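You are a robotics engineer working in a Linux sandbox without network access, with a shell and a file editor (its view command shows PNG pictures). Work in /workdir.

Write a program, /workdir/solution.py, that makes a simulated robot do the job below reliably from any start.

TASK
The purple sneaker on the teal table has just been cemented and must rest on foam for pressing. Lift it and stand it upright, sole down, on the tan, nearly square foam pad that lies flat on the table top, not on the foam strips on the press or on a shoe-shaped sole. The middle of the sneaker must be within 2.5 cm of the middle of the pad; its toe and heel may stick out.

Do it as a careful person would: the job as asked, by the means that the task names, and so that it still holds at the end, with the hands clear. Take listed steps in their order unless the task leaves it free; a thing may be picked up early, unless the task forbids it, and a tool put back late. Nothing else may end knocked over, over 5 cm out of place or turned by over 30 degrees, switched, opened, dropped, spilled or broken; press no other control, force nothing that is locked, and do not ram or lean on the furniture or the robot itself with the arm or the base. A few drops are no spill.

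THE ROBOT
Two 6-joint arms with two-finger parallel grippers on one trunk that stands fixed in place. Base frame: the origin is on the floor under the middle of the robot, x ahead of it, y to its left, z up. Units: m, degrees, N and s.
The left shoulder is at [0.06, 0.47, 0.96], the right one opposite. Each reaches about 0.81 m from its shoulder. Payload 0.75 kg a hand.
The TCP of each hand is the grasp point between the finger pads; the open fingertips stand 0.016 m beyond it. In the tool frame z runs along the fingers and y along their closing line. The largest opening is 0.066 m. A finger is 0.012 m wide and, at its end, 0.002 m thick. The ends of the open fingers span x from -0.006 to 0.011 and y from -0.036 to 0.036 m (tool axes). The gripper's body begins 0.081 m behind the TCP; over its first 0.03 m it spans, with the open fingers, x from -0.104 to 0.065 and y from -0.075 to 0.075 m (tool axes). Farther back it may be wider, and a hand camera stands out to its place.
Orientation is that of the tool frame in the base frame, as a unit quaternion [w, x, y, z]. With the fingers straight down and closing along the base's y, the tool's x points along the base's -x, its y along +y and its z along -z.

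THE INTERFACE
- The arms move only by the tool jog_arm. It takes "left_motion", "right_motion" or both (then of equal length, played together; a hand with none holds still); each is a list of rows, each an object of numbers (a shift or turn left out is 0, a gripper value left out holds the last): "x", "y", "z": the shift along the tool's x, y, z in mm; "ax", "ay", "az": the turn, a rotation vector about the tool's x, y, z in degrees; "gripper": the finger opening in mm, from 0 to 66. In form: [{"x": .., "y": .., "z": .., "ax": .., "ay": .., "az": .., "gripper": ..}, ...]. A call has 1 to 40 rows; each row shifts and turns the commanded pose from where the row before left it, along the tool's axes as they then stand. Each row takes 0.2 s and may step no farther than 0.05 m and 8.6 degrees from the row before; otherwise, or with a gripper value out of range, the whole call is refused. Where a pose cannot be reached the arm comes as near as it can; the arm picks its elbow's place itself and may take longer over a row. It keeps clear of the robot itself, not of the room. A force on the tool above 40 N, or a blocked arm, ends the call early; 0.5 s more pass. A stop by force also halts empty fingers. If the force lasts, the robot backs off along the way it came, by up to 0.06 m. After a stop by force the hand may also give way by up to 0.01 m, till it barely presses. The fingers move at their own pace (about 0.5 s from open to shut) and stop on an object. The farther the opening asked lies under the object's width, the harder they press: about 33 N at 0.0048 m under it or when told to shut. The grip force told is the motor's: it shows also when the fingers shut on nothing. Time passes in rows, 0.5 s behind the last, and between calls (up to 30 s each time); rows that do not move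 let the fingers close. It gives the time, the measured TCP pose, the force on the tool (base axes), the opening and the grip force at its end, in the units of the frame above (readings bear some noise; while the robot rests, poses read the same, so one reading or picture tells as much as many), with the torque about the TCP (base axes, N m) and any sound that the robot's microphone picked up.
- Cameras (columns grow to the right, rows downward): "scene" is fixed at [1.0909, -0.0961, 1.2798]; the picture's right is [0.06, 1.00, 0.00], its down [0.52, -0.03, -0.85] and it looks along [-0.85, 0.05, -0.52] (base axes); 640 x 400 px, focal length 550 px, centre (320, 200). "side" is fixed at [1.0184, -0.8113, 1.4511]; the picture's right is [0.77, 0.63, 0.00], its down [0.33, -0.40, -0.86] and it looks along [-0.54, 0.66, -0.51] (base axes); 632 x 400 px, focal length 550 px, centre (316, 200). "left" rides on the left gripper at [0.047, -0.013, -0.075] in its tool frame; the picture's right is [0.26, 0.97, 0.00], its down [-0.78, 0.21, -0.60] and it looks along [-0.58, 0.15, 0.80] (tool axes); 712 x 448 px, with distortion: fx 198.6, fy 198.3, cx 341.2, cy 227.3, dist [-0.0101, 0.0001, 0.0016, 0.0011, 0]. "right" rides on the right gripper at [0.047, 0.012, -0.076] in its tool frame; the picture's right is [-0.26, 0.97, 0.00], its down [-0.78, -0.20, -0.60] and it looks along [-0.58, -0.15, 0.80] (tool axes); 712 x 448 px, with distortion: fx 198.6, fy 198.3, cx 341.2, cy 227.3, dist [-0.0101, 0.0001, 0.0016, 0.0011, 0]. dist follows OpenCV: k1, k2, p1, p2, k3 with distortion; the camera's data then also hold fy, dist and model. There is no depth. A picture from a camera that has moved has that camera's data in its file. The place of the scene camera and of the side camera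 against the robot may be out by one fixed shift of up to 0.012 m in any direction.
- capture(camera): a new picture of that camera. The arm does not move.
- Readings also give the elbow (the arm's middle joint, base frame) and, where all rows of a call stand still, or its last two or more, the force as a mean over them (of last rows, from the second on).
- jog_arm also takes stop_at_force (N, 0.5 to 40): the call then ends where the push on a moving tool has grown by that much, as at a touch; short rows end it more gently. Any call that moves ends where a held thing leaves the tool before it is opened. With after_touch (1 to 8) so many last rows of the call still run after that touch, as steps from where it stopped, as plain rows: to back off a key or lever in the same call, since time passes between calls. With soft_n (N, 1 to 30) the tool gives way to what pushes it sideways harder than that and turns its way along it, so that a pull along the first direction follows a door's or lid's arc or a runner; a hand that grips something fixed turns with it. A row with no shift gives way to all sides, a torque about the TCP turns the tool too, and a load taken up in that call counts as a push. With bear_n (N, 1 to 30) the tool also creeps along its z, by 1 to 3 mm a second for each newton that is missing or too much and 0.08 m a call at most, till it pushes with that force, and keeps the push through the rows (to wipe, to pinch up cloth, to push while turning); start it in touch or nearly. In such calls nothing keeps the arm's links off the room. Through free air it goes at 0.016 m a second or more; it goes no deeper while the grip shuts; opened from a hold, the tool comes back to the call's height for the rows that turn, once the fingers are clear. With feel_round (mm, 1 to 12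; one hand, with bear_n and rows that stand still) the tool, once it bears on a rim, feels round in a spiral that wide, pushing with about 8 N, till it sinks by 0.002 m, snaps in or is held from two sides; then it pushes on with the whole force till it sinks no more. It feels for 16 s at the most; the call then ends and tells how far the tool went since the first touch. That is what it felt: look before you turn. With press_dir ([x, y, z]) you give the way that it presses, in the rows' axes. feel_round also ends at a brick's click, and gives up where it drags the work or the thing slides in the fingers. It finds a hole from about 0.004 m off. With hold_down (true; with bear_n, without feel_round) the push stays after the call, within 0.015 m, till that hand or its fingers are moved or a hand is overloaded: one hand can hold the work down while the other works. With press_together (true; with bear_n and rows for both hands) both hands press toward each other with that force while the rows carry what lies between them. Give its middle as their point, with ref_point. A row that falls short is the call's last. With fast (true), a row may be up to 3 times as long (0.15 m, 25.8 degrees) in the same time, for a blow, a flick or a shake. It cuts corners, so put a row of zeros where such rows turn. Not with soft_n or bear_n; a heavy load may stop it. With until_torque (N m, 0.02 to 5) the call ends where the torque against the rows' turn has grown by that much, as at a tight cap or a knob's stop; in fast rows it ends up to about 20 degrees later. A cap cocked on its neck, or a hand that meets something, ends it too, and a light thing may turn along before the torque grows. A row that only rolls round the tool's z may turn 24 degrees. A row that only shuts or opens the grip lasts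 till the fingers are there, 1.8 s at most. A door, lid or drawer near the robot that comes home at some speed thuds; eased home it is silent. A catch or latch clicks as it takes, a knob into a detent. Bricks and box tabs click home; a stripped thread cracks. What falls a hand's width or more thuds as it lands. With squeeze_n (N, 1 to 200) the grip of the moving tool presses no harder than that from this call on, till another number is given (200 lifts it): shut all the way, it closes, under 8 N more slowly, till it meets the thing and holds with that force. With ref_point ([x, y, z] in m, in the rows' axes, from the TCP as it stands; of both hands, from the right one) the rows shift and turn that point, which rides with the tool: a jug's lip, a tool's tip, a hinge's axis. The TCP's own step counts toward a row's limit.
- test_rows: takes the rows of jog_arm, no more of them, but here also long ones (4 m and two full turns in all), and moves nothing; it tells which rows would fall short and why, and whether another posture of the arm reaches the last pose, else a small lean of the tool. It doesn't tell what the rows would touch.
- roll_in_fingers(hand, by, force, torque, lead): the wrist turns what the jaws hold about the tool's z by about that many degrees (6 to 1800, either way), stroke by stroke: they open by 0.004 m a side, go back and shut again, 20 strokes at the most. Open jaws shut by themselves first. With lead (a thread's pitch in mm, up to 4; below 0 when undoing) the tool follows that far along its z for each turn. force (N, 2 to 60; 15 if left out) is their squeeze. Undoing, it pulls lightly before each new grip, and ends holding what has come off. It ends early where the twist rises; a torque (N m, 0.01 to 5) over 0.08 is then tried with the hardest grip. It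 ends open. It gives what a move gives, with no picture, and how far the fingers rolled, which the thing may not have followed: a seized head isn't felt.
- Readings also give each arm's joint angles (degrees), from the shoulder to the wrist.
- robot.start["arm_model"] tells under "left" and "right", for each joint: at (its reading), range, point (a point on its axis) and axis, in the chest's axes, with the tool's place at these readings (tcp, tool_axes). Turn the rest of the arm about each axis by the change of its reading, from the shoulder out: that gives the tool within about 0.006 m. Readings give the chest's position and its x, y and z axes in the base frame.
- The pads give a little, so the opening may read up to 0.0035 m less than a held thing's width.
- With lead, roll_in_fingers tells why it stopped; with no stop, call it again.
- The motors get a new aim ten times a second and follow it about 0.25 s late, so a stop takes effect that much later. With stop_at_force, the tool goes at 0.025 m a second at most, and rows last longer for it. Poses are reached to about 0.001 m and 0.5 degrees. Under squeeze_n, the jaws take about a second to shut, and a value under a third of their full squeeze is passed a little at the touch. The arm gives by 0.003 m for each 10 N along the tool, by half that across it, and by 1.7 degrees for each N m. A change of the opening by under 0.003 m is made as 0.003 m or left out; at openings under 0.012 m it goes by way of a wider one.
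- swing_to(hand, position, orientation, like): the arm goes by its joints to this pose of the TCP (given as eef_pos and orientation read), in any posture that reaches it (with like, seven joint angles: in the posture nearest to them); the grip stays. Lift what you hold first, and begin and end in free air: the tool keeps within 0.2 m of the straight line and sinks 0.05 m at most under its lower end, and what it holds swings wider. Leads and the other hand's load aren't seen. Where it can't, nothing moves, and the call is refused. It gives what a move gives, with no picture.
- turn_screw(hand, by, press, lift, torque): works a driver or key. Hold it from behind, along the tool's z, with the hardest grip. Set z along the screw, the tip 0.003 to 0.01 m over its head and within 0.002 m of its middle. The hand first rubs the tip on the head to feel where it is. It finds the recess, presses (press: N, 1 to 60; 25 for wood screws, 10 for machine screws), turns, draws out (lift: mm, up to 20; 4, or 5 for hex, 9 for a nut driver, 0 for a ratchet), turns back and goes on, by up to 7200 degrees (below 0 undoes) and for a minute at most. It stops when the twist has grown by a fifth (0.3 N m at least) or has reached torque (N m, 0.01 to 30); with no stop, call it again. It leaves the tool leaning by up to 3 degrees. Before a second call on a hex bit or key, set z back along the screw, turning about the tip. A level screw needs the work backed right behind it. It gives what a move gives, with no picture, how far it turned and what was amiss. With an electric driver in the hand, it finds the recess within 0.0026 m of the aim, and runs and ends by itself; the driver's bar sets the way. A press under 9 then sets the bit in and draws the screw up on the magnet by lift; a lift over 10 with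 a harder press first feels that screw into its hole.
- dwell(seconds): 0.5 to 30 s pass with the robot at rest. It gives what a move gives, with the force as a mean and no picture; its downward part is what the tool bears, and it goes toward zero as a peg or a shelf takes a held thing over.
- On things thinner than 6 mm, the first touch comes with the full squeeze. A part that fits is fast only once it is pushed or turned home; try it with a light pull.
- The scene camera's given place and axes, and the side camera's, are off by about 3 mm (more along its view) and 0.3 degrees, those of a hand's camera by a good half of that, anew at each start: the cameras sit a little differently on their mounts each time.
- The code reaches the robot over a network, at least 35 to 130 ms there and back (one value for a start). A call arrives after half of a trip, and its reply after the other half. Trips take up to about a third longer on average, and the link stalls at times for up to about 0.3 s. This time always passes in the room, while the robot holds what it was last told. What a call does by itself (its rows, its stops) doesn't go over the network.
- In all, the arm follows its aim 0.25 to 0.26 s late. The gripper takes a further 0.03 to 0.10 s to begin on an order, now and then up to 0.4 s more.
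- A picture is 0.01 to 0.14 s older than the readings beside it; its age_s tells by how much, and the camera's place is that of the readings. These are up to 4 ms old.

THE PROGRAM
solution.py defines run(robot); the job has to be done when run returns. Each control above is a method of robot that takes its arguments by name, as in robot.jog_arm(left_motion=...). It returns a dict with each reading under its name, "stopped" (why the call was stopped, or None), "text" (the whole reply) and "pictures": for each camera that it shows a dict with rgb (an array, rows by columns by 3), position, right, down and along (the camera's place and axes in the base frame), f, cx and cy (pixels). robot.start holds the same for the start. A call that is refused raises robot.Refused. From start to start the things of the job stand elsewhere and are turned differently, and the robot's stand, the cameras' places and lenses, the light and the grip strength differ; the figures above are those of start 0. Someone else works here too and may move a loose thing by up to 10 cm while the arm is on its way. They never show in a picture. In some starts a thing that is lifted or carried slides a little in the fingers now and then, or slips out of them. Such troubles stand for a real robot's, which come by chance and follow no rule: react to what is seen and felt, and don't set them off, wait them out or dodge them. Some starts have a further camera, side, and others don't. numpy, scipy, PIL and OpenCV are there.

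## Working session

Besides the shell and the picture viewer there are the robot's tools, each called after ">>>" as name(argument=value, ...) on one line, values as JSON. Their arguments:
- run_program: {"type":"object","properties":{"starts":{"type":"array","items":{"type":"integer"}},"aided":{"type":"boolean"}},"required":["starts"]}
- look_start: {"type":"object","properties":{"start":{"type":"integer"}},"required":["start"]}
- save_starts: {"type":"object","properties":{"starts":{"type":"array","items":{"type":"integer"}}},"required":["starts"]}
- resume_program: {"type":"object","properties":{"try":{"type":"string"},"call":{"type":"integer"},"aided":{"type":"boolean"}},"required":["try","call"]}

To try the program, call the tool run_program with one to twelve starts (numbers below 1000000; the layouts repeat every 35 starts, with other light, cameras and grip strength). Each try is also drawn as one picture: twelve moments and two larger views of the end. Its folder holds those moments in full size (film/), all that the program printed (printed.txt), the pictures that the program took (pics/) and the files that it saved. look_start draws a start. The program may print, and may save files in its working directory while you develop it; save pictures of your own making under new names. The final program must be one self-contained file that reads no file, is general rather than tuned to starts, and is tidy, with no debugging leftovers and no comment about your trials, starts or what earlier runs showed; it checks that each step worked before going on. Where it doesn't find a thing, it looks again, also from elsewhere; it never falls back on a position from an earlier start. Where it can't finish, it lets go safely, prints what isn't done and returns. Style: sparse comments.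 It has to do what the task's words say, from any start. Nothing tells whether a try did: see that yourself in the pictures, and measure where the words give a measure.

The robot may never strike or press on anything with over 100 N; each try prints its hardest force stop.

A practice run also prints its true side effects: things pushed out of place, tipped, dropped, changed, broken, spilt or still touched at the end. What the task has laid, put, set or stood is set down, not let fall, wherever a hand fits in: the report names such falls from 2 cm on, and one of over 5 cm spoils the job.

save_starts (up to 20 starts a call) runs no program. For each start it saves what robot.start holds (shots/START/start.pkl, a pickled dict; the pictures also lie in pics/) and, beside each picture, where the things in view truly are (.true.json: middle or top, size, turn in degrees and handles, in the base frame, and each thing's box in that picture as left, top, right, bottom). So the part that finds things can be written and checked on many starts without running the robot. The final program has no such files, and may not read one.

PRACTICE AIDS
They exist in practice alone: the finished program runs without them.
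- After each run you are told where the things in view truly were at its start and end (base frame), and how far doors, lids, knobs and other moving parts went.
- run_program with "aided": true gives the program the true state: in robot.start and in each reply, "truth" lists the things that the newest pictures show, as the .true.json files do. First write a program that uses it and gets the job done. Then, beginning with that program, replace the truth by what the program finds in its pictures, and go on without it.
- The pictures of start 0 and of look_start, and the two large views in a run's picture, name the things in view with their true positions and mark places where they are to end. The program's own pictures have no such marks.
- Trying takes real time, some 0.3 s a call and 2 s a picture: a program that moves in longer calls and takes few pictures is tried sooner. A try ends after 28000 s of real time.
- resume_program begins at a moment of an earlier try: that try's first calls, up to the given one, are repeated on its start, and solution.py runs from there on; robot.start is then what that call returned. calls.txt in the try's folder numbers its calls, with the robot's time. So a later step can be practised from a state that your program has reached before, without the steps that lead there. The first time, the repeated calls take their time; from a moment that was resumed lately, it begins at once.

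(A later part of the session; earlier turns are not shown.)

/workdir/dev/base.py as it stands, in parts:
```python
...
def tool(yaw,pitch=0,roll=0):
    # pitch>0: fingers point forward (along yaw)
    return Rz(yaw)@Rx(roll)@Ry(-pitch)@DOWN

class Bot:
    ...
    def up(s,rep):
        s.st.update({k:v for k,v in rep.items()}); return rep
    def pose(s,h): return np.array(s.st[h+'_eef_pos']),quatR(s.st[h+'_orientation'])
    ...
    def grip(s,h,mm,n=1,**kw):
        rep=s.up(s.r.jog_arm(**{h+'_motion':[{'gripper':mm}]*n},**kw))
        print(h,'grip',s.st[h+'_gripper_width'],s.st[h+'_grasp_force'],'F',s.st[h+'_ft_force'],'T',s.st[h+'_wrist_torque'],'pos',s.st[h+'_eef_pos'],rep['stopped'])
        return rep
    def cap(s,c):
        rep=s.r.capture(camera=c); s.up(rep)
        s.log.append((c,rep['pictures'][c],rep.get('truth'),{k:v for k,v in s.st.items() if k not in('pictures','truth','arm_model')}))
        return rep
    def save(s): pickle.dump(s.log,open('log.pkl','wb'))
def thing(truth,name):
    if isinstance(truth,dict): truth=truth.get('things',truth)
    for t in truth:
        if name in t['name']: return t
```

>>> run_program(starts=[8])

```text
start 8: the program ran to its end; ended at 50 s after 38 calls; force stops 0; side effects: none; picture: runs/004_start8/film.png
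truly, at the start (base frame, m): freshly cemented purple sneaker middle [0.381, -0.152, 0.759], turned 90.0 degrees; foam pad middle [0.346, 0.228, 0.716], turned 34.0 degrees; sponge middle [0.6, 0.025, 0.726]; black rubber sole middle [0.644, 0.21, 0.714], turned -90.0 degrees; hammer middle [0.515, -0.19, 0.724], turned -92.0 degrees; tin lid middle [0.58, 0.45, 0.76], turned -100.0 degrees; index card middle [0.608, -0.15, 0.711], turned -90.0 degrees; cement tin middle [0.58, 0.45, 0.736], turned -100.0 degrees; rubber stamp middle [0.605, -0.285, 0.749], turned -180.0 degrees; brown soleless shoe middle [0.751, 0.22, 0.75], turned -89.0 degrees
truly, at the end (base frame, m): freshly cemented purple sneaker middle [0.381, -0.152, 0.759], turned 90.0 degrees; foam pad middle [0.346, 0.228, 0.716], turned 34.0 degrees; sponge middle [0.6, 0.025, 0.726]; black rubber sole middle [0.644, 0.21, 0.714], turned -90.0 degrees; tin lid middle [0.58, 0.45, 0.76], turned -100.0 degrees; cement tin middle [0.58, 0.45, 0.736], turned -100.0 degrees; hammer middle [0.515, -0.19, 0.724], turned -92.0 degrees; brown soleless shoe middle [0.751, 0.22, 0.75], turned -89.0 degrees; index card middle [0.608, -0.15, 0.711], turned -90.0 degrees
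28, 0.25, -0.04] None
up90 slow 24.9 [ -0.8  -1.3 -14.2] [-1.4  1.  -0. ] [0.4, -1.0, -8.2] [0.28, -0.18, -0.01] None
 dwell 26.6 [ -0.8  -1.2 -13.9] [-1.4  1.  -0. ] [-1.2, -0.8, -8.8] [0.3, -0.19, -0.02] None
down50 stop5 27.7 [ -0.7  -1.6 -13.9] [-1.5  1.  -0. ] [-3.4, -6.4, -2.9] [0.34, -0.15, 0.02] stopped in row 2 (right hand): the force on the tool changed by as much as was asked; the commanded pose now lies on the row's line, as far along as the tool got
down20 stop2 28.8 [ -1.3  -2.4 -14.5] [-1.7  1.1  0. ] [-8.8, -12.0, -6.6] [0.36, -0.16, -0.01] stopped in row 3 (right hand): the force on the tool changed by as much as was asked; the commanded pose now lies on the row's line, as far along as the tool got
 dwell 30.5 [ -1.3  -2.4 -14.5] [-1.7  1.1  0. ] [-0.3, -0.5, 0.5] [-0.22, 0.18, 0.01] None
up70 33.9 [-0.4 -0.6 58.4] [-1.3  0.8  0.1] [-10.8, -16.1, -9.5] [0.27, -0.21, -0.02] None
 dwell 35.5 [-0.4 -0.6 58.7] [-1.3  0.8  0.1] [-12.7, -15.4, -9.3] [0.31, -0.2, -0.02] None
y2 36.5 [ 0.4  1.9 59.7] [-1.1  0.7  0.1] [-12.9, -18.2, -10.0] [0.29, -0.19, 0.03] None
y2 37.3 [-0.4  3.7 60.1] [-1.   0.7  0.1] [-12.2, -18.2, -10.0] [0.27, -0.19, 0.04] None
y2 38.1 [-0.1  5.  60.2] [-1.   0.7  0.1] [-12.3, -18.1, -11.1] [0.32, -0.22, 0.06] None
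z2 39.0 [ 0.   5.2 60.2] [-1.   0.6  0.1] [-1.5, -1.7, 5.1] [-0.28, 0.19, -0.02] None
z2 39.8 [ 0.5  5.8 58.8] [-0.9  0.5  0.1] [4.4, 4.8, 7.6] [-0.28, 0.21, 0.01] None
z2 40.6 [ 1.   6.2 57.8] [-0.7  0.5  0.1] [2.3, 1.5, 6.9] [-0.25, 0.21, 0.04] None
z-2 41.5 [ 1.   6.2 57.8] [-0.7  0.3  0.1] [2.7, 3.1, 5.5] [-0.1, 0.12, -0.01] None
z-2 42.3 [ 0.7  5.8 57.8] [-1.   0.7  0.1] [-13.4, -18.7, -9.9] [0.32, -0.2, 0.04] None
z-2 43.1 [ 0.3  5.7 59. ] [-1.1  0.7  0.1] [-11.5, -18.5, -9.6] [0.3, -0.18, 0.05] None
x-2 44.0 [ 0.9  6.2 60. ] [-1.   0.6  0.1] [-13.3, -18.0, -10.1] [0.31, -0.22, -0.04] None
x-2 44.9 [ 2.3  6.2 59.6] [-1.1  0.7  0.1] [-15.8, -18.2, -10.1] [0.29, -0.18, -0.01] None
x-2 45.7 [ 4.7  6.7 59.3] [-1.1  0.7  0.1] [-8.6, -11.3, -4.8] [0.07, 0.01, -0.08] None
 dwell 49.3 [ 4.8  6.6 59.3] [-1.1  0.7  0.1] [-7.6, -8.7, -2.6] [-0.11, 0.05, -0.04] None
{'stopped': None, 'text': 'right hand would fall short: row 1, 2, 3 (row 1: the arm is stretched; short by 0.139 m and 0.0 degrees; no clear posture reaches the last pose from here)', 'right hand would fall short': 'row 1, 2, 3 (row 1: the arm is stretched; short by 0.139 m and 0.0 degrees; no clear posture reaches the last pose from here)', 'pictures': {}}
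```

```bash
cd /workdir; head -22 runs/004_start8/printed.txt
```

```text
start 0.0 [0. 0. 0.] [0. 0. 0.] [-0.4, -0.2, 1.0] [-0.02, 0.07, -0.02] None
dwell 1.1 [0.3 0.5 0. ] [ 0.1 -0.1  0. ] [6.0, 7.8, 5.3] [-0.25, 0.22, 0.02] None
dwell 2.8 [ 0.3  0.5 -0.1] [ 0.1 -0.1  0. ] [6.5, 6.9, 3.6] [-0.25, 0.2, -0.02] None
down90 4.0 [ -2.6   0.7 -79.1] [ 0.7 -0.6  0. ] [2.2, 1.8, 4.9] [-0.24, 0.19, 0.0] None
 dwell 5.2 [ -2.8   0.5 -80. ] [ 0.7 -0.6  0. ] [2.3, 2.2, 5.5] [-0.29, 0.24, -0.01] None
 dwell 6.3 [ -2.8   0.5 -80. ] [ 0.7 -0.6  0. ] [3.3, 3.2, 6.5] [-0.26, 0.22, 0.0] None
 dwell 7.4 [ -2.8   0.5 -80. ] [ 0.7 -0.6  0. ] [2.3, 2.1, 6.9] [-0.3, 0.25, 0.04] None
 dwell 8.5 [ -2.8   0.5 -80. ] [ 0.7 -0.6  0. ] [2.0, 2.0, 5.8] [-0.27, 0.24, 0.01] None
up90 9.8 [ -2.5  -1.7 -14. ] [-1.3  0.9 -0. ] [-1.1, -0.4, -8.1] [0.27, -0.15, -0.03] None
 zero 10.8 [ -2.4  -1.6 -13.2] [-1.4  0.9 -0. ] [-0.6, -0.7, -8.6] [0.32, -0.18, -0.02] None
 zero 11.9 [ -2.4  -1.6 -13.2] [-1.4  0.9 -0. ] [-1.3, -0.1, -7.7] [0.3, -0.18, -0.02] None
 zero 12.9 [ -2.4  -1.6 -13.2] [-1.4  0.9 -0. ] [-0.8, -0.2, -8.2] [0.31, -0.19, 0.01] None
down90+3zero 14.7 [ -0.8  -1.6 -80.9] [ 0.7 -0.6  0. ] [1.0, 2.3, 6.4] [-0.27, 0.22, -0.05] None
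up90 16.0 [ -1.    0.4 -13.1] [-1.4  0.9 -0. ] [-0.5, -0.9, -7.8] [0.24, -0.12, 0.02] None
down90 17.2 [ -0.1  -0.2 -81. ] [ 0.7 -0.6  0. ] [1.2, 2.6, 5.6] [-0.2, 0.22, -0.07] None
up90 18.4 [ -0.7  -0.7 -15.6] [-1.4  0.9 -0. ] [-0.5, 0.1, -8.2] [0.26, -0.14, -0.02] None
down90 slow 20.9 [  0.6   0.2 -81.6] [ 0.7 -0.6  0. ] [1.9, 2.7, 6.1] [-0.26, 0.19, -0.02] None
 dwell 22.5 [  0.6   0.2 -81.9] [ 0.7 -0.6  0. ] [2.1, 2.6, 6.4] [-0.28, 0.25, -0.04] None
up90 slow 24.9 [ -0.8  -1.3 -14.2] [-1.4  1.  -0. ] [0.4, -1.0, -8.2] [0.28, -0.18, -0.01] None
 dwell 26.6 [ -0.8  -1.2 -13.9] [-1.4  1.  -0. ] [-1.2, -0.8, -8.8] [0.3, -0.19, -0.02] None
down50 stop5 27.7 [ -0.7  -1.6 -13.9] [-1.5  1.  -0. ] [-3.4, -6.4, -2.9] [0.34, -0.15, 0.02] stopped in row 2 (right hand): the force on the tool changed by as much as was asked; the commanded pose now lies on the row's line, as far along as the tool got
down20 stop2 28.8 [ -1.3  -2.4 -14.5] [-1.7  1.1  0. ] [-8.8, -12.0, -6.6] [0.36, -0.16, -0.01] stopped in row 3 (right hand): the force on the tool changed by as much as was asked; the commanded pose now lies on the row's line, as far along as the tool got
```

```bash
cd /workdir; cat > dev/vis.py <<'E'
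import numpy as np, cv2, pickle, json, glob
def proj(p,P):
    P=np.asarray(P,float)
    d=P-np.asarray(p['position'])
    z=d@np.asarray(p['along']); z=np.where(np.abs(z)<1e-6,1e-6,z)
    x=d@np.asarray(p['right'])/z; y=d@np.asarray(p['down'])/z
    if p.get('dist') is not None:
        k1,k2,p1,p2,k3=p['dist']; r2=x*x+y*y; r2=np.minimum(r2,9)
        k=1+k1*r2+k2*r2**2+k3*r2**3
        x,y=x*k+2*p1*x*y+p2*(r2+2*x*x), y*k+p1*(r2+2*y*y)+2*p2*x*y
    return np.stack([p['cx']+p['f']*x,p['cy']+p.get('fy',p['f'])*y],-1),z
def Rz(a):
    a=np.radians(a); return np.array([[np.cos(a),-np.sin(a),0],[np.sin(a),np.cos(a),0],[0,0,1]])
def truth(i):
    T={}
    for f in glob.glob(f'/workdir/shots/{i}/pics/*.true.json'):
        for t in json.load(open(f))['things']: T[t['name']]=t
    return T
def shot(i): return pickle.load(open(f'/workdir/shots/{i}/start.pkl','rb'))
SN='freshly cemented purple sneaker'
E
cat > dev/views.py <<'E'
import sys; sys.path.insert(0,'dev')
from vis import *
L=pickle.load(open('runs/003_start8/log.pkl','rb'))
c=np.array([0.381,-0.152,0.71]); R=Rz(90)
out=[]
for k,(cam,p,tr,st) in enumerate(L):
    box=np.array([[x,y,z] for x in(-.14,.14) for y in(-.055,.055) for z in(0,.1)])@R.T+c
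    uv,_=proj(p,box); l,t=np.maximum(uv.min(0),0).astype(int); r,b=uv.max(0).astype(int)
    im=p['rgb'][t:b,l:r,::-1]
    s=min(470/im.shape[1],350/im.shape[0]); im=cv2.resize(im,None,fx=s,fy=s,interpolation=cv2.INTER_CUBIC)
    T=np.zeros((350,470,3),np.uint8); T[:im.shape[0],:im.shape[1]]=im[:350,:470]
    T=(255*(T/255.)**0.75).astype(np.uint8); cv2.putText(T,str(k),(5,18),0,0.6,(0,255,255),2); out.append(T)
cv2.imwrite('dev/views.png',np.vstack([np.hstack(out[4*k:4*k+4]) for k in range(4)]))
E
python3 dev/views.py
```

```text
(no output)
```

View /workdir/dev/views.png

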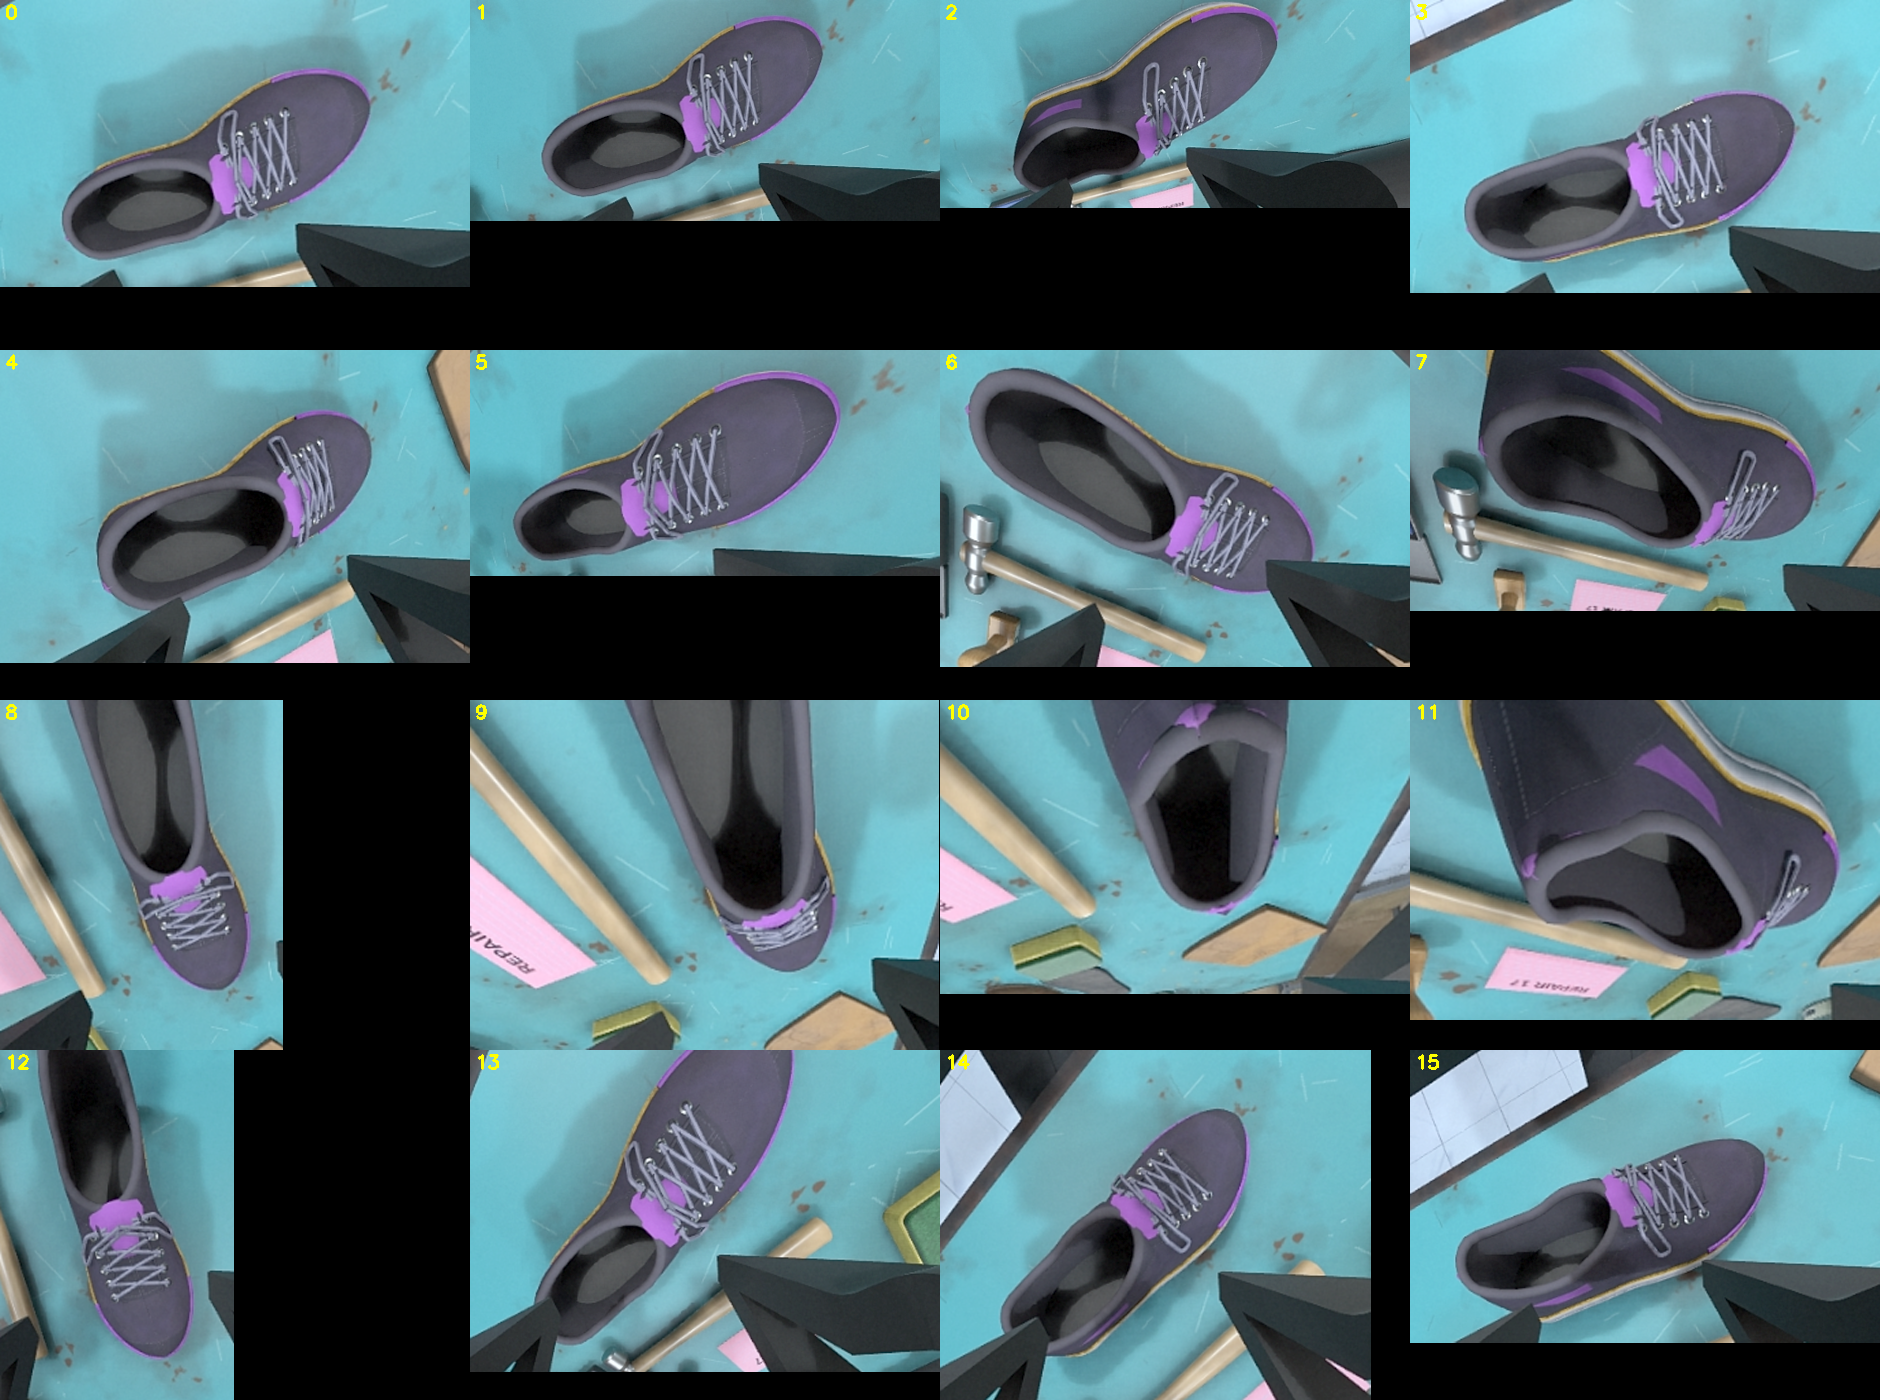

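```bash
cd /workdir; cat > dev/hull.py <<'E'
import sys; sys.path.insert(0,'dev')
from vis import *
def teal(rgb):
    a=rgb.astype(np.float32); r,g,b=a[...,0],a[...,1],a[...,2]
    return (g>r*1.3+8)&(b>r*1.2+5)&(g>45)
views=[]
L=pickle.load(open('runs/003_start8/log.pkl','rb'))
for cam,p,tr,st in L: views.append((p,np.array([0.381,-0.152,0.71]),90,'h'))
for i in range(35):
    s=shot(i); t=truth(i)[SN]
    for c,p in s['pictures'].items(): views.append((p,np.array(t['centre'][:2]+[0.71]),t['yaw'],'h' if c in('left','right') else 'f'))
pickle.dump(views,open('dev/allviews.pkl','wb'))
xs=np.arange(-.142,.1421,.002); ys=np.arange(-.06,.0601,.002); zs=np.arange(0.001,.11,.002)
G=np.stack(np.meshgrid(xs,ys,zs,indexing='ij'),-1).reshape(-1,3)
cnt={'h':np.zeros(len(G)),'f':np.zeros(len(G))}
for p,c,yaw,k in views:
    m=teal(p['rgb']); uv,z=proj(p,G@Rz(yaw).T+c); uv=np.floor(uv).astype(int)
    ok=(z>0)&(uv[:,0]>=0)&(uv[:,1]>=0)&(uv[:,0]<m.shape[1])&(uv[:,1]<m.shape[0])
    cnt[k][ok]+=m[uv[ok,1],uv[ok,0]]
V=((cnt['h']<2)&(cnt['f']<8)).reshape(len(xs),len(ys),len(zs))
np.savez('dev/hull.npz',V=V,xs=xs,ys=ys,zs=zs)
for i in range(0,len(xs),5):
    s=f'{xs[i]*1000:5.0f} '
    if V[i].any():
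        s+=f'top {zs[V[i].any(0)].max()*1000:3.0f} |'
        for z in (11,21,31,41,51,61,71,81,91):
            j=np.argmin(abs(zs*1000-z)); r=ys[V[i,:,j]]
            s+=f' {r.min()*1000:4.0f},{r.max()*1000:3.0f}' if len(r) else ' '*9
    print(s)
top=np.where(V.any(2),(V*np.arange(len(zs))).max(2),0)
side=V.any(1)
im=np.vstack([(top.T[::-1]*4).astype(np.uint8),side.T[::-1].astype(np.uint8)*200])
cv2.imwrite('dev/hull.png',cv2.applyColorMap(cv2.resize(im,None,fx=6,fy=6,interpolation=0),cv2.COLORMAP_JET))
E
python3 dev/hull.py
```

```text
 -142 
 -132 
 -122 top  83 |  -16, 18  -16, 18  -14, 16  -12, 14  -10, 12   -6, 10   -2, 10                  
 -112 top  93 |  -20, 22  -22, 22  -22, 22  -16, 22  -12, 20   -8, 18   -6, 16   -4, 14    0,  8
 -102 top 103 |  -26, 22  -26, 22  -22, 22  -22, 22  -22, 20  -12, 20  -10, 18   -6, 18   -4, 16
  -92 top 109 |  -26, 22  -28, 22  -24, 24  -20, 24  -22, 22  -20, 22  -12, 22  -10, 20   -8, 18
  -82 top 109 |  -28, 24  -28, 24  -28, 24  -24, 24  -26, 24  -20, 22  -20, 22  -18, 20  -10, 16
  -72 top 109 |  -28, 22  -28, 24  -28, 24  -28, 24  -22, 24  -16, 22  -16, 22  -20, 20  -16, 16
  -62 top 109 |  -28, 22  -30, 22  -30, 24  -28, 24  -28, 22  -22, 22  -16, 22  -16, 20  -18, 14
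  -52 top 109 |  -30, 20  -30, 22  -30, 24  -30, 24  -30, 22  -22, 22  -18, 20  -16, 20  -14, 14
  -42 top 107 |  -30, 22  -30, 22  -30, 24  -30, 24  -26, 22  -20, 22  -24, 22  -18, 20  -14, 16
  -32 top 105 |  -30, 20  -30, 22  -30, 22  -28, 22  -24, 22  -22, 22  -20, 22  -20, 20  -18, 18
  -22 top 109 |  -28, 24  -30, 22  -30, 22  -26, 22  -24, 22  -22, 22  -20, 20  -24, 20  -14, 16
  -12 top 109 |  -28, 24  -28, 24  -28, 24  -26, 22  -22, 22  -22, 22  -22, 20  -20, 20  -10, 14
   -2 top 109 |  -30, 28  -30, 26  -28, 26  -26, 26  -24, 24  -22, 24  -22, 22  -16, 20   -4, 12
    8 top 101 |  -32, 32  -32, 30  -30, 30  -28, 28  -26, 28  -24, 26  -22, 24  -12, 18   10, 12
   18 top  97 |  -34, 34  -32, 34  -30, 32  -30, 32  -26, 30  -26, 28  -18, 24  -10, 14    6,  6
   28 top  95 |  -34, 36  -32, 36  -32, 34  -30, 32  -28, 32  -24, 28  -16, 20            -2,  6
   38 top  91 |  -36, 36  -32, 36  -34, 38  -32, 34  -28, 32  -28, 24  -16, 16             4,  6
   48 top  83 |  -36, 36  -32, 38  -28, 38  -32, 38  -24, 30  -16, 22             2,  8         
   58 top  81 |  -36, 36  -36, 36  -28, 38  -26, 36  -20, 30  -16, 20             6,  6         
   68 top  73 |  -36, 34  -34, 36  -30, 36  -26, 36  -20, 28             8, 12                  
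   78 top  55 |  -34, 30  -34, 34  -32, 34  -26, 34   -4, 26                                    
   88 top  51 |  -30, 26  -30, 30  -28, 32  -16, 30    8, 14                                    
   98 top  47 |  -26, 18  -26, 26  -22, 26   -8, 26                                             
  108 top  39 |  -16,  4  -18, 16  -10, 18                                                      
  118 top  31 |            -8,  4    4,  8                                                      
  128 
  138 
```

View /workdir/dev/hull.png

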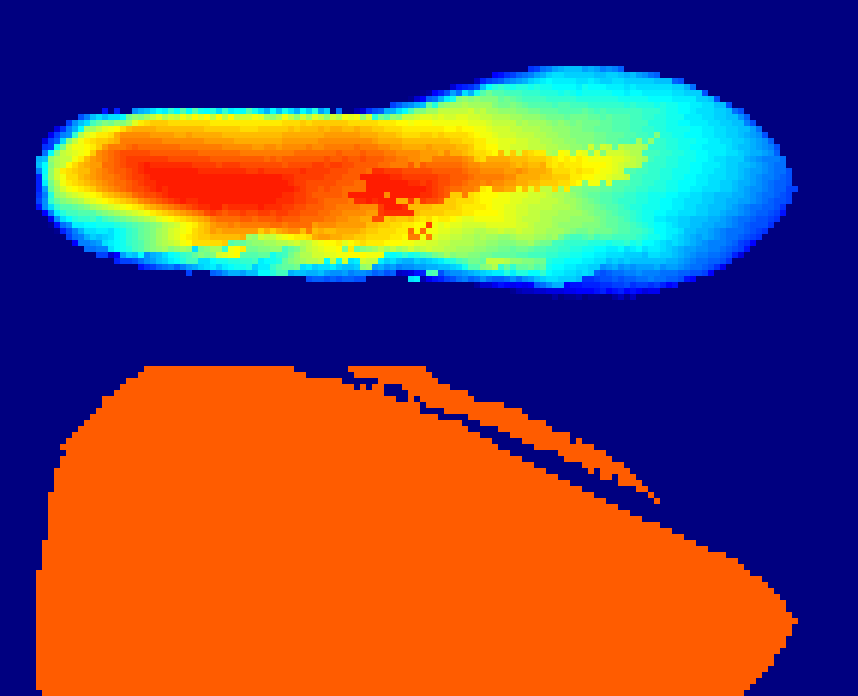

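```bash
cd /workdir; sed -i "s/V=((cnt\['h'\]<2)&(cnt\['f'\]<8))/V=((cnt['h']<4)\&(cnt['f']<25))/" dev/hull.py; python3 dev/hull.py
cat > dev/ortho.py <<'E'
import sys; sys.path.insert(0,'dev')
from vis import *
views=pickle.load(open('dev/allviews.pkl','rb'))
def plane(p,c,yaw,O,U,V,w,h,res=0.0005):
    u,v=np.meshgrid(np.arange(w)*res,np.arange(h)*res)
    P=(np.array(O)+u[...,None]*U+v[...,None]*V)@Rz(yaw).T+c
    uv,z=proj(p,P); uv=(uv-0.5).astype(np.float32)
    im=cv2.remap(p['rgb'][:,:,::-1],uv[...,0],uv[...,1],cv2.INTER_CUBIC)
    im=(255*(im/255.)**0.75).astype(np.uint8)
    for k in range(0,w,40): im[:,k]=im[:,k]//2+(np.array([0,127,127],np.uint8))
    for k in range(0,h,40): im[k]=im[k]//2+(np.array([0,127,127],np.uint8))
    return im
rows=[]
for z in (0.025,0.075,0.088):
    rows.append(np.hstack([plane(*views[k][:3],(-.14,.06,z),np.array([1,0,0]),np.array([0,-1,0]),560,240) for k in (0,3,6)]))
fx=[k for k,v in enumerate(views) if v[3]=='f']
def elev(k):
    p,c,yaw,_=views[k]; d=Rz(yaw).T@(p['position']-c); return d[1]/np.linalg.norm(d)
fx.sort(key=elev)
for y in (0,-0.025):
    rows.append(np.hstack([plane(*views[k][:3],(-.14,y,.12),np.array([1,0,0]),np.array([0,0,-1]),560,240) for k in fx[:3]]))
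cv2.imwrite('dev/ortho.png',np.vstack(rows))
E
python3 dev/ortho.py
```

```text
 -142 
 -132 top  57 |  -16, 18  -14, 16  -10, 16   -8, 12   -6, 10                                    
 -122 top  87 |  -24, 22  -22, 22  -16, 20  -14, 20  -12, 18  -10, 16  -10, 14   -8, 10         
 -112 top 101 |  -24, 24  -24, 24  -24, 24  -22, 22  -20, 20  -20, 20  -16, 18  -14, 16   -8, 12
 -102 top 109 |  -26, 26  -28, 24  -26, 26  -24, 24  -22, 22  -22, 22  -22, 20  -20, 18  -16, 18
  -92 top 109 |  -28, 26  -30, 24  -28, 26  -30, 26  -28, 24  -26, 22  -24, 22  -22, 22  -16, 18
  -82 top 109 |  -30, 26  -30, 26  -30, 26  -30, 26  -30, 26  -24, 24  -26, 24  -22, 22  -22, 20
  -72 top 109 |  -30, 26  -30, 26  -32, 26  -30, 26  -28, 26  -26, 24  -24, 24  -24, 22  -22, 18
  -62 top 109 |  -30, 26  -30, 26  -32, 26  -32, 26  -30, 24  -26, 24  -28, 24  -22, 22  -22, 18
  -52 top 109 |  -32, 24  -32, 24  -32, 24  -30, 24  -32, 26  -30, 24  -28, 24  -26, 22  -24, 20
  -42 top 109 |  -32, 24  -32, 24  -32, 24  -30, 24  -30, 24  -30, 24  -28, 24  -26, 22  -22, 20
  -32 top 109 |  -30, 24  -32, 24  -32, 24  -30, 24  -30, 24  -30, 22  -28, 22  -24, 22  -22, 20
  -22 top 109 |  -30, 24  -32, 24  -32, 24  -32, 26  -30, 24  -28, 24  -28, 22  -24, 20  -20, 18
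  -12 top 109 |  -36, 26  -34, 26  -34, 26  -32, 24  -30, 24  -28, 24  -26, 22  -24, 20  -20, 18
   -2 top 109 |  -32, 28  -34, 28  -32, 28  -34, 28  -32, 26  -28, 26  -24, 24  -26, 20  -20, 16
    8 top 109 |  -34, 32  -34, 32  -34, 32  -32, 32  -30, 28  -30, 28  -24, 26  -22, 22  -16, 12
   18 top 109 |  -36, 34  -36, 34  -34, 36  -32, 34  -30, 32  -30, 30  -28, 28  -22, 16   -8, 20
   28 top 103 |  -34, 36  -34, 38  -36, 36  -34, 34  -30, 34  -26, 28  -28, 28  -12, 14   -8, 20
   38 top  99 |  -36, 36  -36, 38  -34, 38  -34, 36  -30, 34  -28, 30  -24, 26  -14, 24   -8, 20
   48 top  97 |  -38, 38  -36, 38  -36, 38  -34, 38  -32, 34  -28, 30  -14, 20  -10, 20   -4,  6
   58 top  93 |  -38, 36  -38, 38  -36, 38  -34, 38  -32, 36  -24, 30  -12, 26   -8, 14    2,  4
   68 top  85 |  -38, 36  -38, 36  -36, 38  -34, 38  -24, 32  -14, 24   -2, 18    0, 10         
   78 top  75 |  -36, 36  -36, 36  -34, 36  -28, 36  -20, 32   -6, 22    2, 14                  
   88 top  67 |  -32, 34  -32, 32  -30, 34  -22, 34  -10, 26    4, 18                           
   98 top  57 |  -28, 30  -28, 28  -24, 32  -12, 28    0, 22                                    
  108 top  45 |  -20, 24  -22, 22  -16, 26    2, 16                                             
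  118 top  35 |   -4,  8  -12, 10   -4, 12                                                      
  128 
  138 
```

View /workdir/dev/ortho.png

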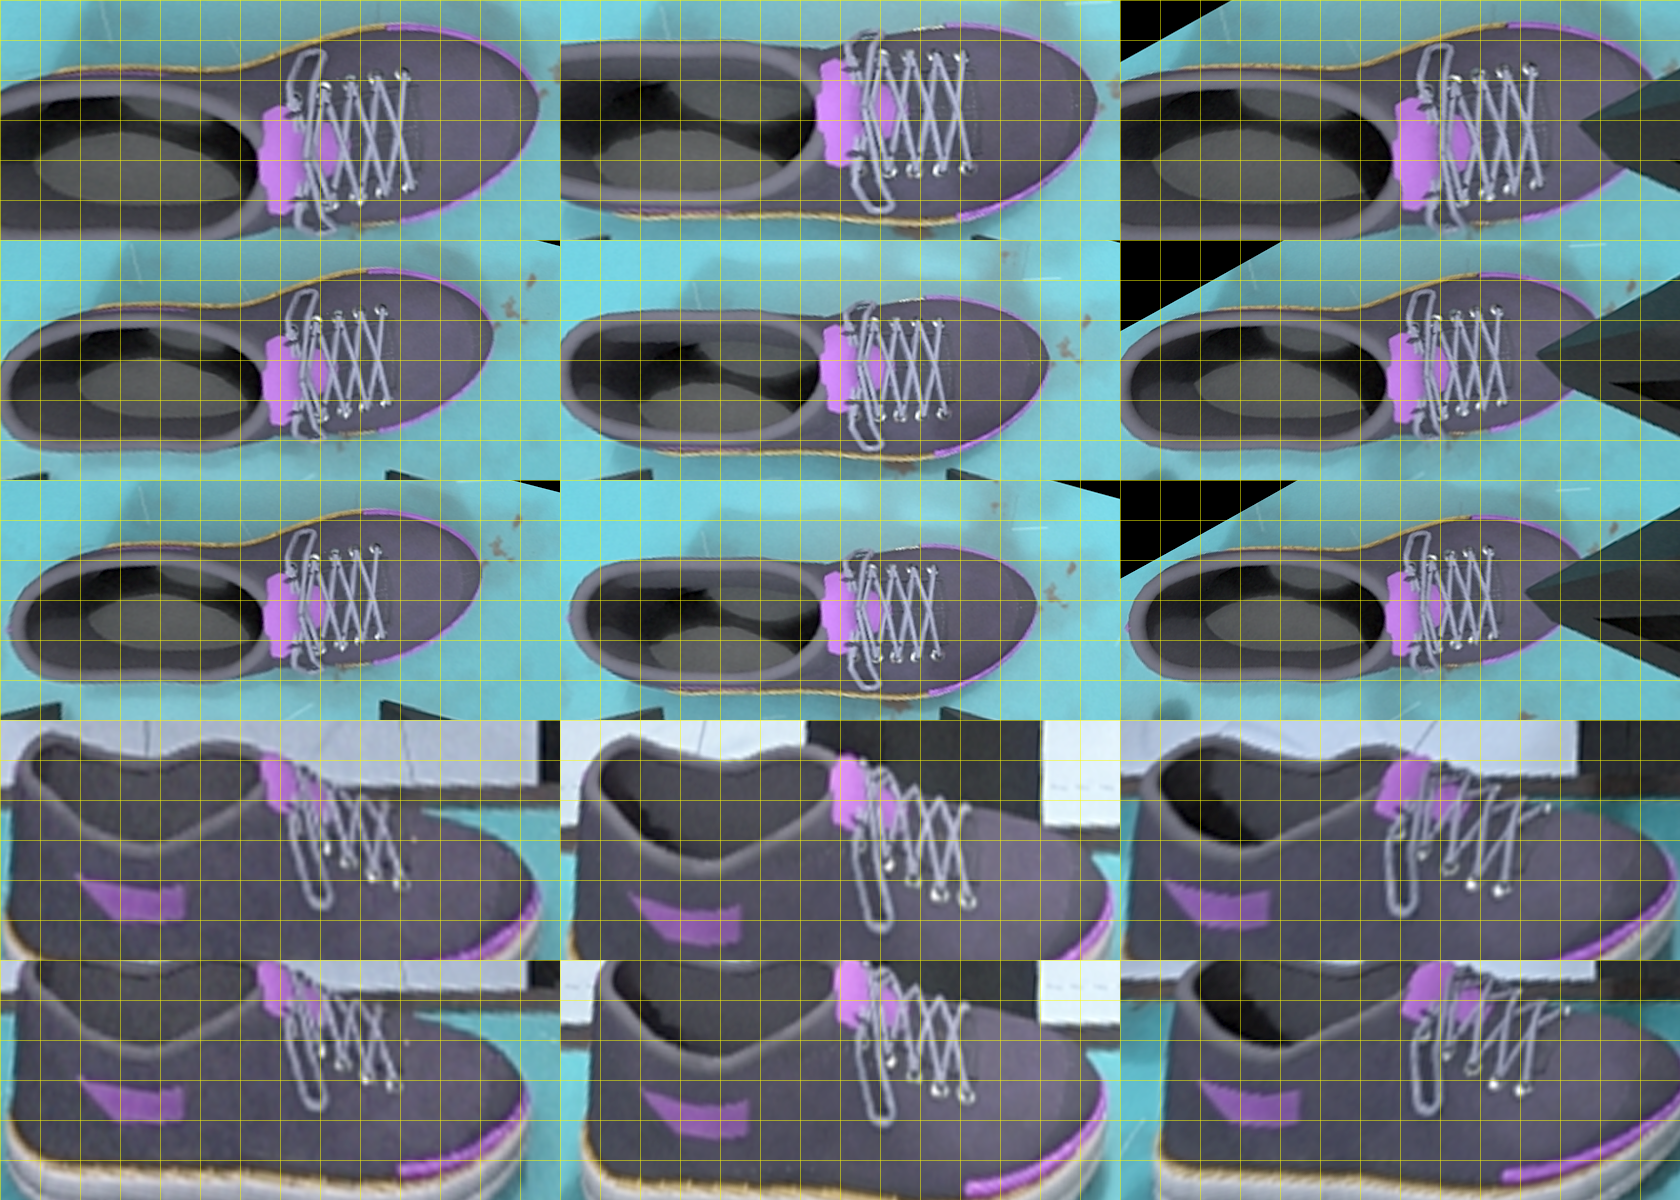

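```bash
cd /workdir; cat >> dev/base.py <<'E'

class Bot2(Bot):
    def __init__(s,robot):
        super().__init__(robot); s.cmd={h:s.pose(h) for h in('left','right')}
    def send(s,h,way,step=0.03,turn=7.0,grip=None,**kw):
        p,R=s.cmd[h]; rows=[]
        for (p1,R1) in way:
            p1=np.array(p1,float)
            rv=Rot.from_matrix(R.T@R1).as_rotvec(degrees=True)
            n=int(max(1,np.ceil(np.linalg.norm(p1-p)/step),np.ceil(np.linalg.norm(rv)/turn)))
            d=(p1-p)/n; dR=Rot.from_rotvec(rv/n,degrees=True).as_matrix()
            for i in range(n):
                t=R.T@d*1000
                row=dict(x=t[0],y=t[1],z=t[2],ax=rv[0]/n,ay=rv[1]/n,az=rv[2]/n)
                if grip is not None: row['gripper']=grip
                rows.append({k:float(v) for k,v in row.items()}); R=R@dR
            p=p1
        for i in range(0,len(rows),40):
            rep=s.up(s.r.jog_arm(**{h+'_motion':rows[i:i+40]},**kw))
            if rep['stopped']: break
        s.cmd[h]=(p,R)
        if rep['stopped'] or 'short' in rep['text']:
            print('  !!',rep['stopped'],[l for l in rep['text'].split('\n') if 'short' in l]); s.cmd[h]=s.pose(h)
        return rep
    def go(s,h,way,fix=2,tag='',**kw):
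        rep=s.send(h,way,**kw); errs=[]
        for k in range(fix+1):
            p,R=s.pose(h); e=np.array(way[-1][0])-p; dR=way[-1][1]@R.T
            errs.append((np.round(-e*1000,1).tolist(),round(Rot.from_matrix(dR).magnitude()*57.3,1)))
            if k==fix or rep['stopped'] or np.linalg.norm(e)<0.002: break
            rep=s.send(h,[(s.cmd[h][0]+e,dR@s.cmd[h][1])])
        print(tag,h,s.st['time'],errs,'F',s.st[h+'_ft_force'],'T',s.st[h+'_wrist_torque'],'w',s.st[h+'_gripper_width'],s.st[h+'_grasp_force'])
        return rep
    def sneaker(s,cam='scene'):
        t=thing(s.cap(cam)['truth'],'purple'); print('   SN',t['centre'],t['yaw'],t['tilt'],t['foot_top_z']); return t
E
cat dev/base.py > solution.py; cat >> solution.py <<'E'

def run(robot):
    b=Bot2(robot); h='right'
    b.go('left',[([0.33,0.42,1.05],tool(0))],fix=0)
    for name,g,yaw,pitch in [('side',(-0.045,0.029,0.055),0,0),('side2',(-0.045,-0.030,0.055),0,0),('side35',(-0.04,-0.030,0.058),0,35),('side55',(-0.04,-0.030,0.060),0,55),('heel',(-0.130,0,0.065),-90,0)]:
        print('==',name)
        t=b.sneaker(); c=np.array(t['centre'][:2]+[0.71]); Y=t['yaw']
        if t['tilt']>10: break
        if abs((Y-90+180)%360-180)>90: Y+=180
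        p=c+Rz(Y)@np.array(g); R=tool(Y+yaw,pitch)
        b.go(h,[(p+[0,0,0.1],R)],grip=36,tag='pre')
        b.go(h,[(p+[0,0,0.05],R)],fix=1,step=0.015,tag='pre2')
        b.go(h,[(p,R)],step=0.01,tag='down')
        b.sneaker()
        b.grip(h,0); b.sneaker(); b.cap(h)
        b.go(h,[(p+[0,0,0.045],R)],step=0.008,fix=1,tag='lift')
        b.sneaker(); b.cap('side'); b.cap(h)
        b.go(h,[(p+[0,0.05,0.045],R),(p+[0,0.0,0.045],R)],step=0.02,fix=0,tag='shake')
        b.up(robot.dwell(seconds=3)); b.sneaker()
        b.go(h,[(p,R)],step=0.006,fix=1,tag='set')
        b.sneaker()
        b.grip(h,36)
        b.go(h,[(p+[0,0,0.1],R)],step=0.015,fix=0,tag='up')
    b.sneaker()
    b.save()
E
```

```text
(no output)
```

>>> run_program(starts=[8], aided=true)

```text
start 8: the program ran to its end; ended at 129 s after 124 calls; force stops 1, the hardest at 40 N; side effects: none; picture: runs/005_start8/film.png
truly, at the start (base frame, m): freshly cemented purple sneaker middle [0.381, -0.152, 0.759], turned 90.0 degrees; foam pad middle [0.346, 0.228, 0.716], turned 34.0 degrees; sponge middle [0.6, 0.025, 0.726]; black rubber sole middle [0.644, 0.21, 0.714], turned -90.0 degrees; hammer middle [0.515, -0.19, 0.724], turned -92.0 degrees; tin lid middle [0.58, 0.45, 0.76], turned -100.0 degrees; index card middle [0.608, -0.15, 0.711], turned -90.0 degrees; cement tin middle [0.58, 0.45, 0.736], turned -100.0 degrees; rubber stamp middle [0.605, -0.285, 0.749], turned -180.0 degrees; brown soleless shoe middle [0.751, 0.22, 0.75], turned -89.0 degrees
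truly, at the end (base frame, m): freshly cemented purple sneaker middle [0.367, -0.166, 0.759], turned 97.0 degrees; foam pad middle [0.346, 0.228, 0.716], turned 34.0 degrees; hammer middle [0.515, -0.19, 0.724], turned -92.0 degrees; ink pad middle [0.54, -0.405, 0.718], turned -90.0 degrees; rubber stamp middle [0.605, -0.285, 0.749], turned -180.0 degrees; index card middle [0.608, -0.15, 0.711], turned -90.0 degrees; small spray bottle middle [0.535, -0.55, 0.822], turned -70.0 degrees; plastic cup middle [0.685, -0.435, 0.77], turned 90.0 degrees; tin lid middle [0.58, 0.45, 0.76], turned -100.0 degrees; nail brush middle [0.515, 0.555, 0.727], turned 170.0 degrees; sponge middle [0.6, 0.025, 0.726]; lid middle [0.665, -0.58, 0.776], turned 90.0 degrees; tub middle [0.665, -0.58, 0.744], turned 90.0 degrees; brush pot middle [0.54, 0.65, 0.755], turned 90.0 degrees
truly, parts that move: small spray bottle trigger turns from 0 (shut) to 20 (open) degrees: -0 at the start, -0 to -0 on the way, -0 at the end
0
   SN [0.377, -0.141, 0.758] 86.0 1 [0.707, 0.808]
right grip 0.0083 21.0 F [-9.3, -4.8, 17.2] T [-1.3, 0.35, -0.15] pos [0.4087, -0.1839, 0.7761] None
   SN [0.383, -0.142, 0.768] 85.0 7 [0.706, 0.83]
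  !! stopped in row 1 (right hand): the held thing left the tool; the commanded pose is now the measured one []
lift right 92.4 [([0.1, 1.0, -7.1], 1.1), ([-1.3, 1.7, 0.8], 0.6)] F [-4.4, -0.3, 2.3] T [-0.29, -0.13, -0.23] w 0.0 16.5
   SN [0.377, -0.141, 0.759] 95.0 0 [0.71, 0.808]
shake right 94.6 [([-1.2, 3.0, -4.1], 0.5)] F [11.2, 5.6, -8.9] T [-0.33, -0.06, -0.24] w 0.0 15.9
   SN [0.377, -0.158, 0.758] 93.0 0 [0.709, 0.808]
  !! stopped in row 8 (right hand): the force on the tool passed its limit at 40 N (the readings are from after the stop); the commanded pose is now the measured one []
set right 100.6 [([6.5, 2.2, 35.4], 2.7)] F [-4.0, -3.2, 8.2] T [-1.66, 0.32, -0.45] w 0.0 16.8
   SN [0.378, -0.157, 0.755] 93.0 0 [0.706, 0.804]
right grip 0.0358 0.0 F [-0.2, -1.8, 6.3] T [-0.69, 0.35, -0.04] pos [0.412, -0.1827, 0.8074] None
up right 103.4 [([-1.2, -0.3, -10.3], 0.7)] F [12.4, 4.2, -8.1] T [0.13, 0.02, 0.01] w 0.036 0.0
== heel
   SN [0.369, -0.159, 0.759] 96.0 0 [0.71, 0.808]
pre right 106.9 [([-1.7, 0.2, -0.4], 1.2)] F [-11.5, -7.3, -1.2] T [0.2, -0.21, -0.05] w 0.036 0.0
pre2 right 109.2 [([1.4, 1.4, 3.6], 1.5), ([-0.6, 0.2, -0.8], 0.6)] F [-5.4, -1.8, 3.4] T [0.1, -0.35, 0.01] w 0.036 0.0
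down right 111.7 [([4.5, 2.3, 5.1], 1.6), ([1.3, 0.4, 0.0], 0.6)] F [3.1, 3.9, 7.2] T [-0.18, 0.25, -0.03] w 0.0362 0.4
   SN [0.37, -0.162, 0.759] 97.0 0 [0.71, 0.808]
right grip 0.0192 20.6 F [3.8, 3.6, 13.1] T [-0.52, -0.19, -0.15] pos [0.3839, -0.2888, 0.7743] None
   SN [0.371, -0.169, 0.763] 97.0 2 [0.71, 0.815]
lift right 116.7 [([-7.8, -5.2, -15.3], 2.0), ([-0.5, 0.6, -0.9], 0.5)] F [-1.2, 0.4, -12.5] T [-0.2, -0.35, 0.03] w 0.0171 21.1
   SN [0.365, -0.167, 0.815] 99.0 6 [0.753, 0.878]
shake right 119.0 [([-2.4, -1.5, -12.7], 1.6)] F [12.4, 8.8, -8.9] T [-0.44, 0.27, -0.05] w 0.0166 21.3
   SN [0.362, -0.17, 0.803] 100.0 6 [0.74, 0.865]
set right 125.8 [([3.5, 1.1, 2.5], 1.6), ([3.6, 0.7, 1.6], 0.9)] F [3.7, 0.9, 6.1] T [-0.32, -0.41, 0.09] w 0.0165 20.9
   SN [0.369, -0.167, 0.775] 99.0 7 [0.709, 0.841]
right grip 0.0355 0.0 F [2.0, 0.8, 4.0] T [0.12, -0.31, 0.08] pos [0.3851, -0.2872, 0.7763] None
up right 129.0 [([-5.1, -4.3, -12.1], 1.3)] F [0.0, -0.7, -9.2] T [0.24, -0.25, -0.05] w 0.0355 0.1
   SN [0.367, -0.166, 0.759] 97.0 0 [0.71, 0.808]
```

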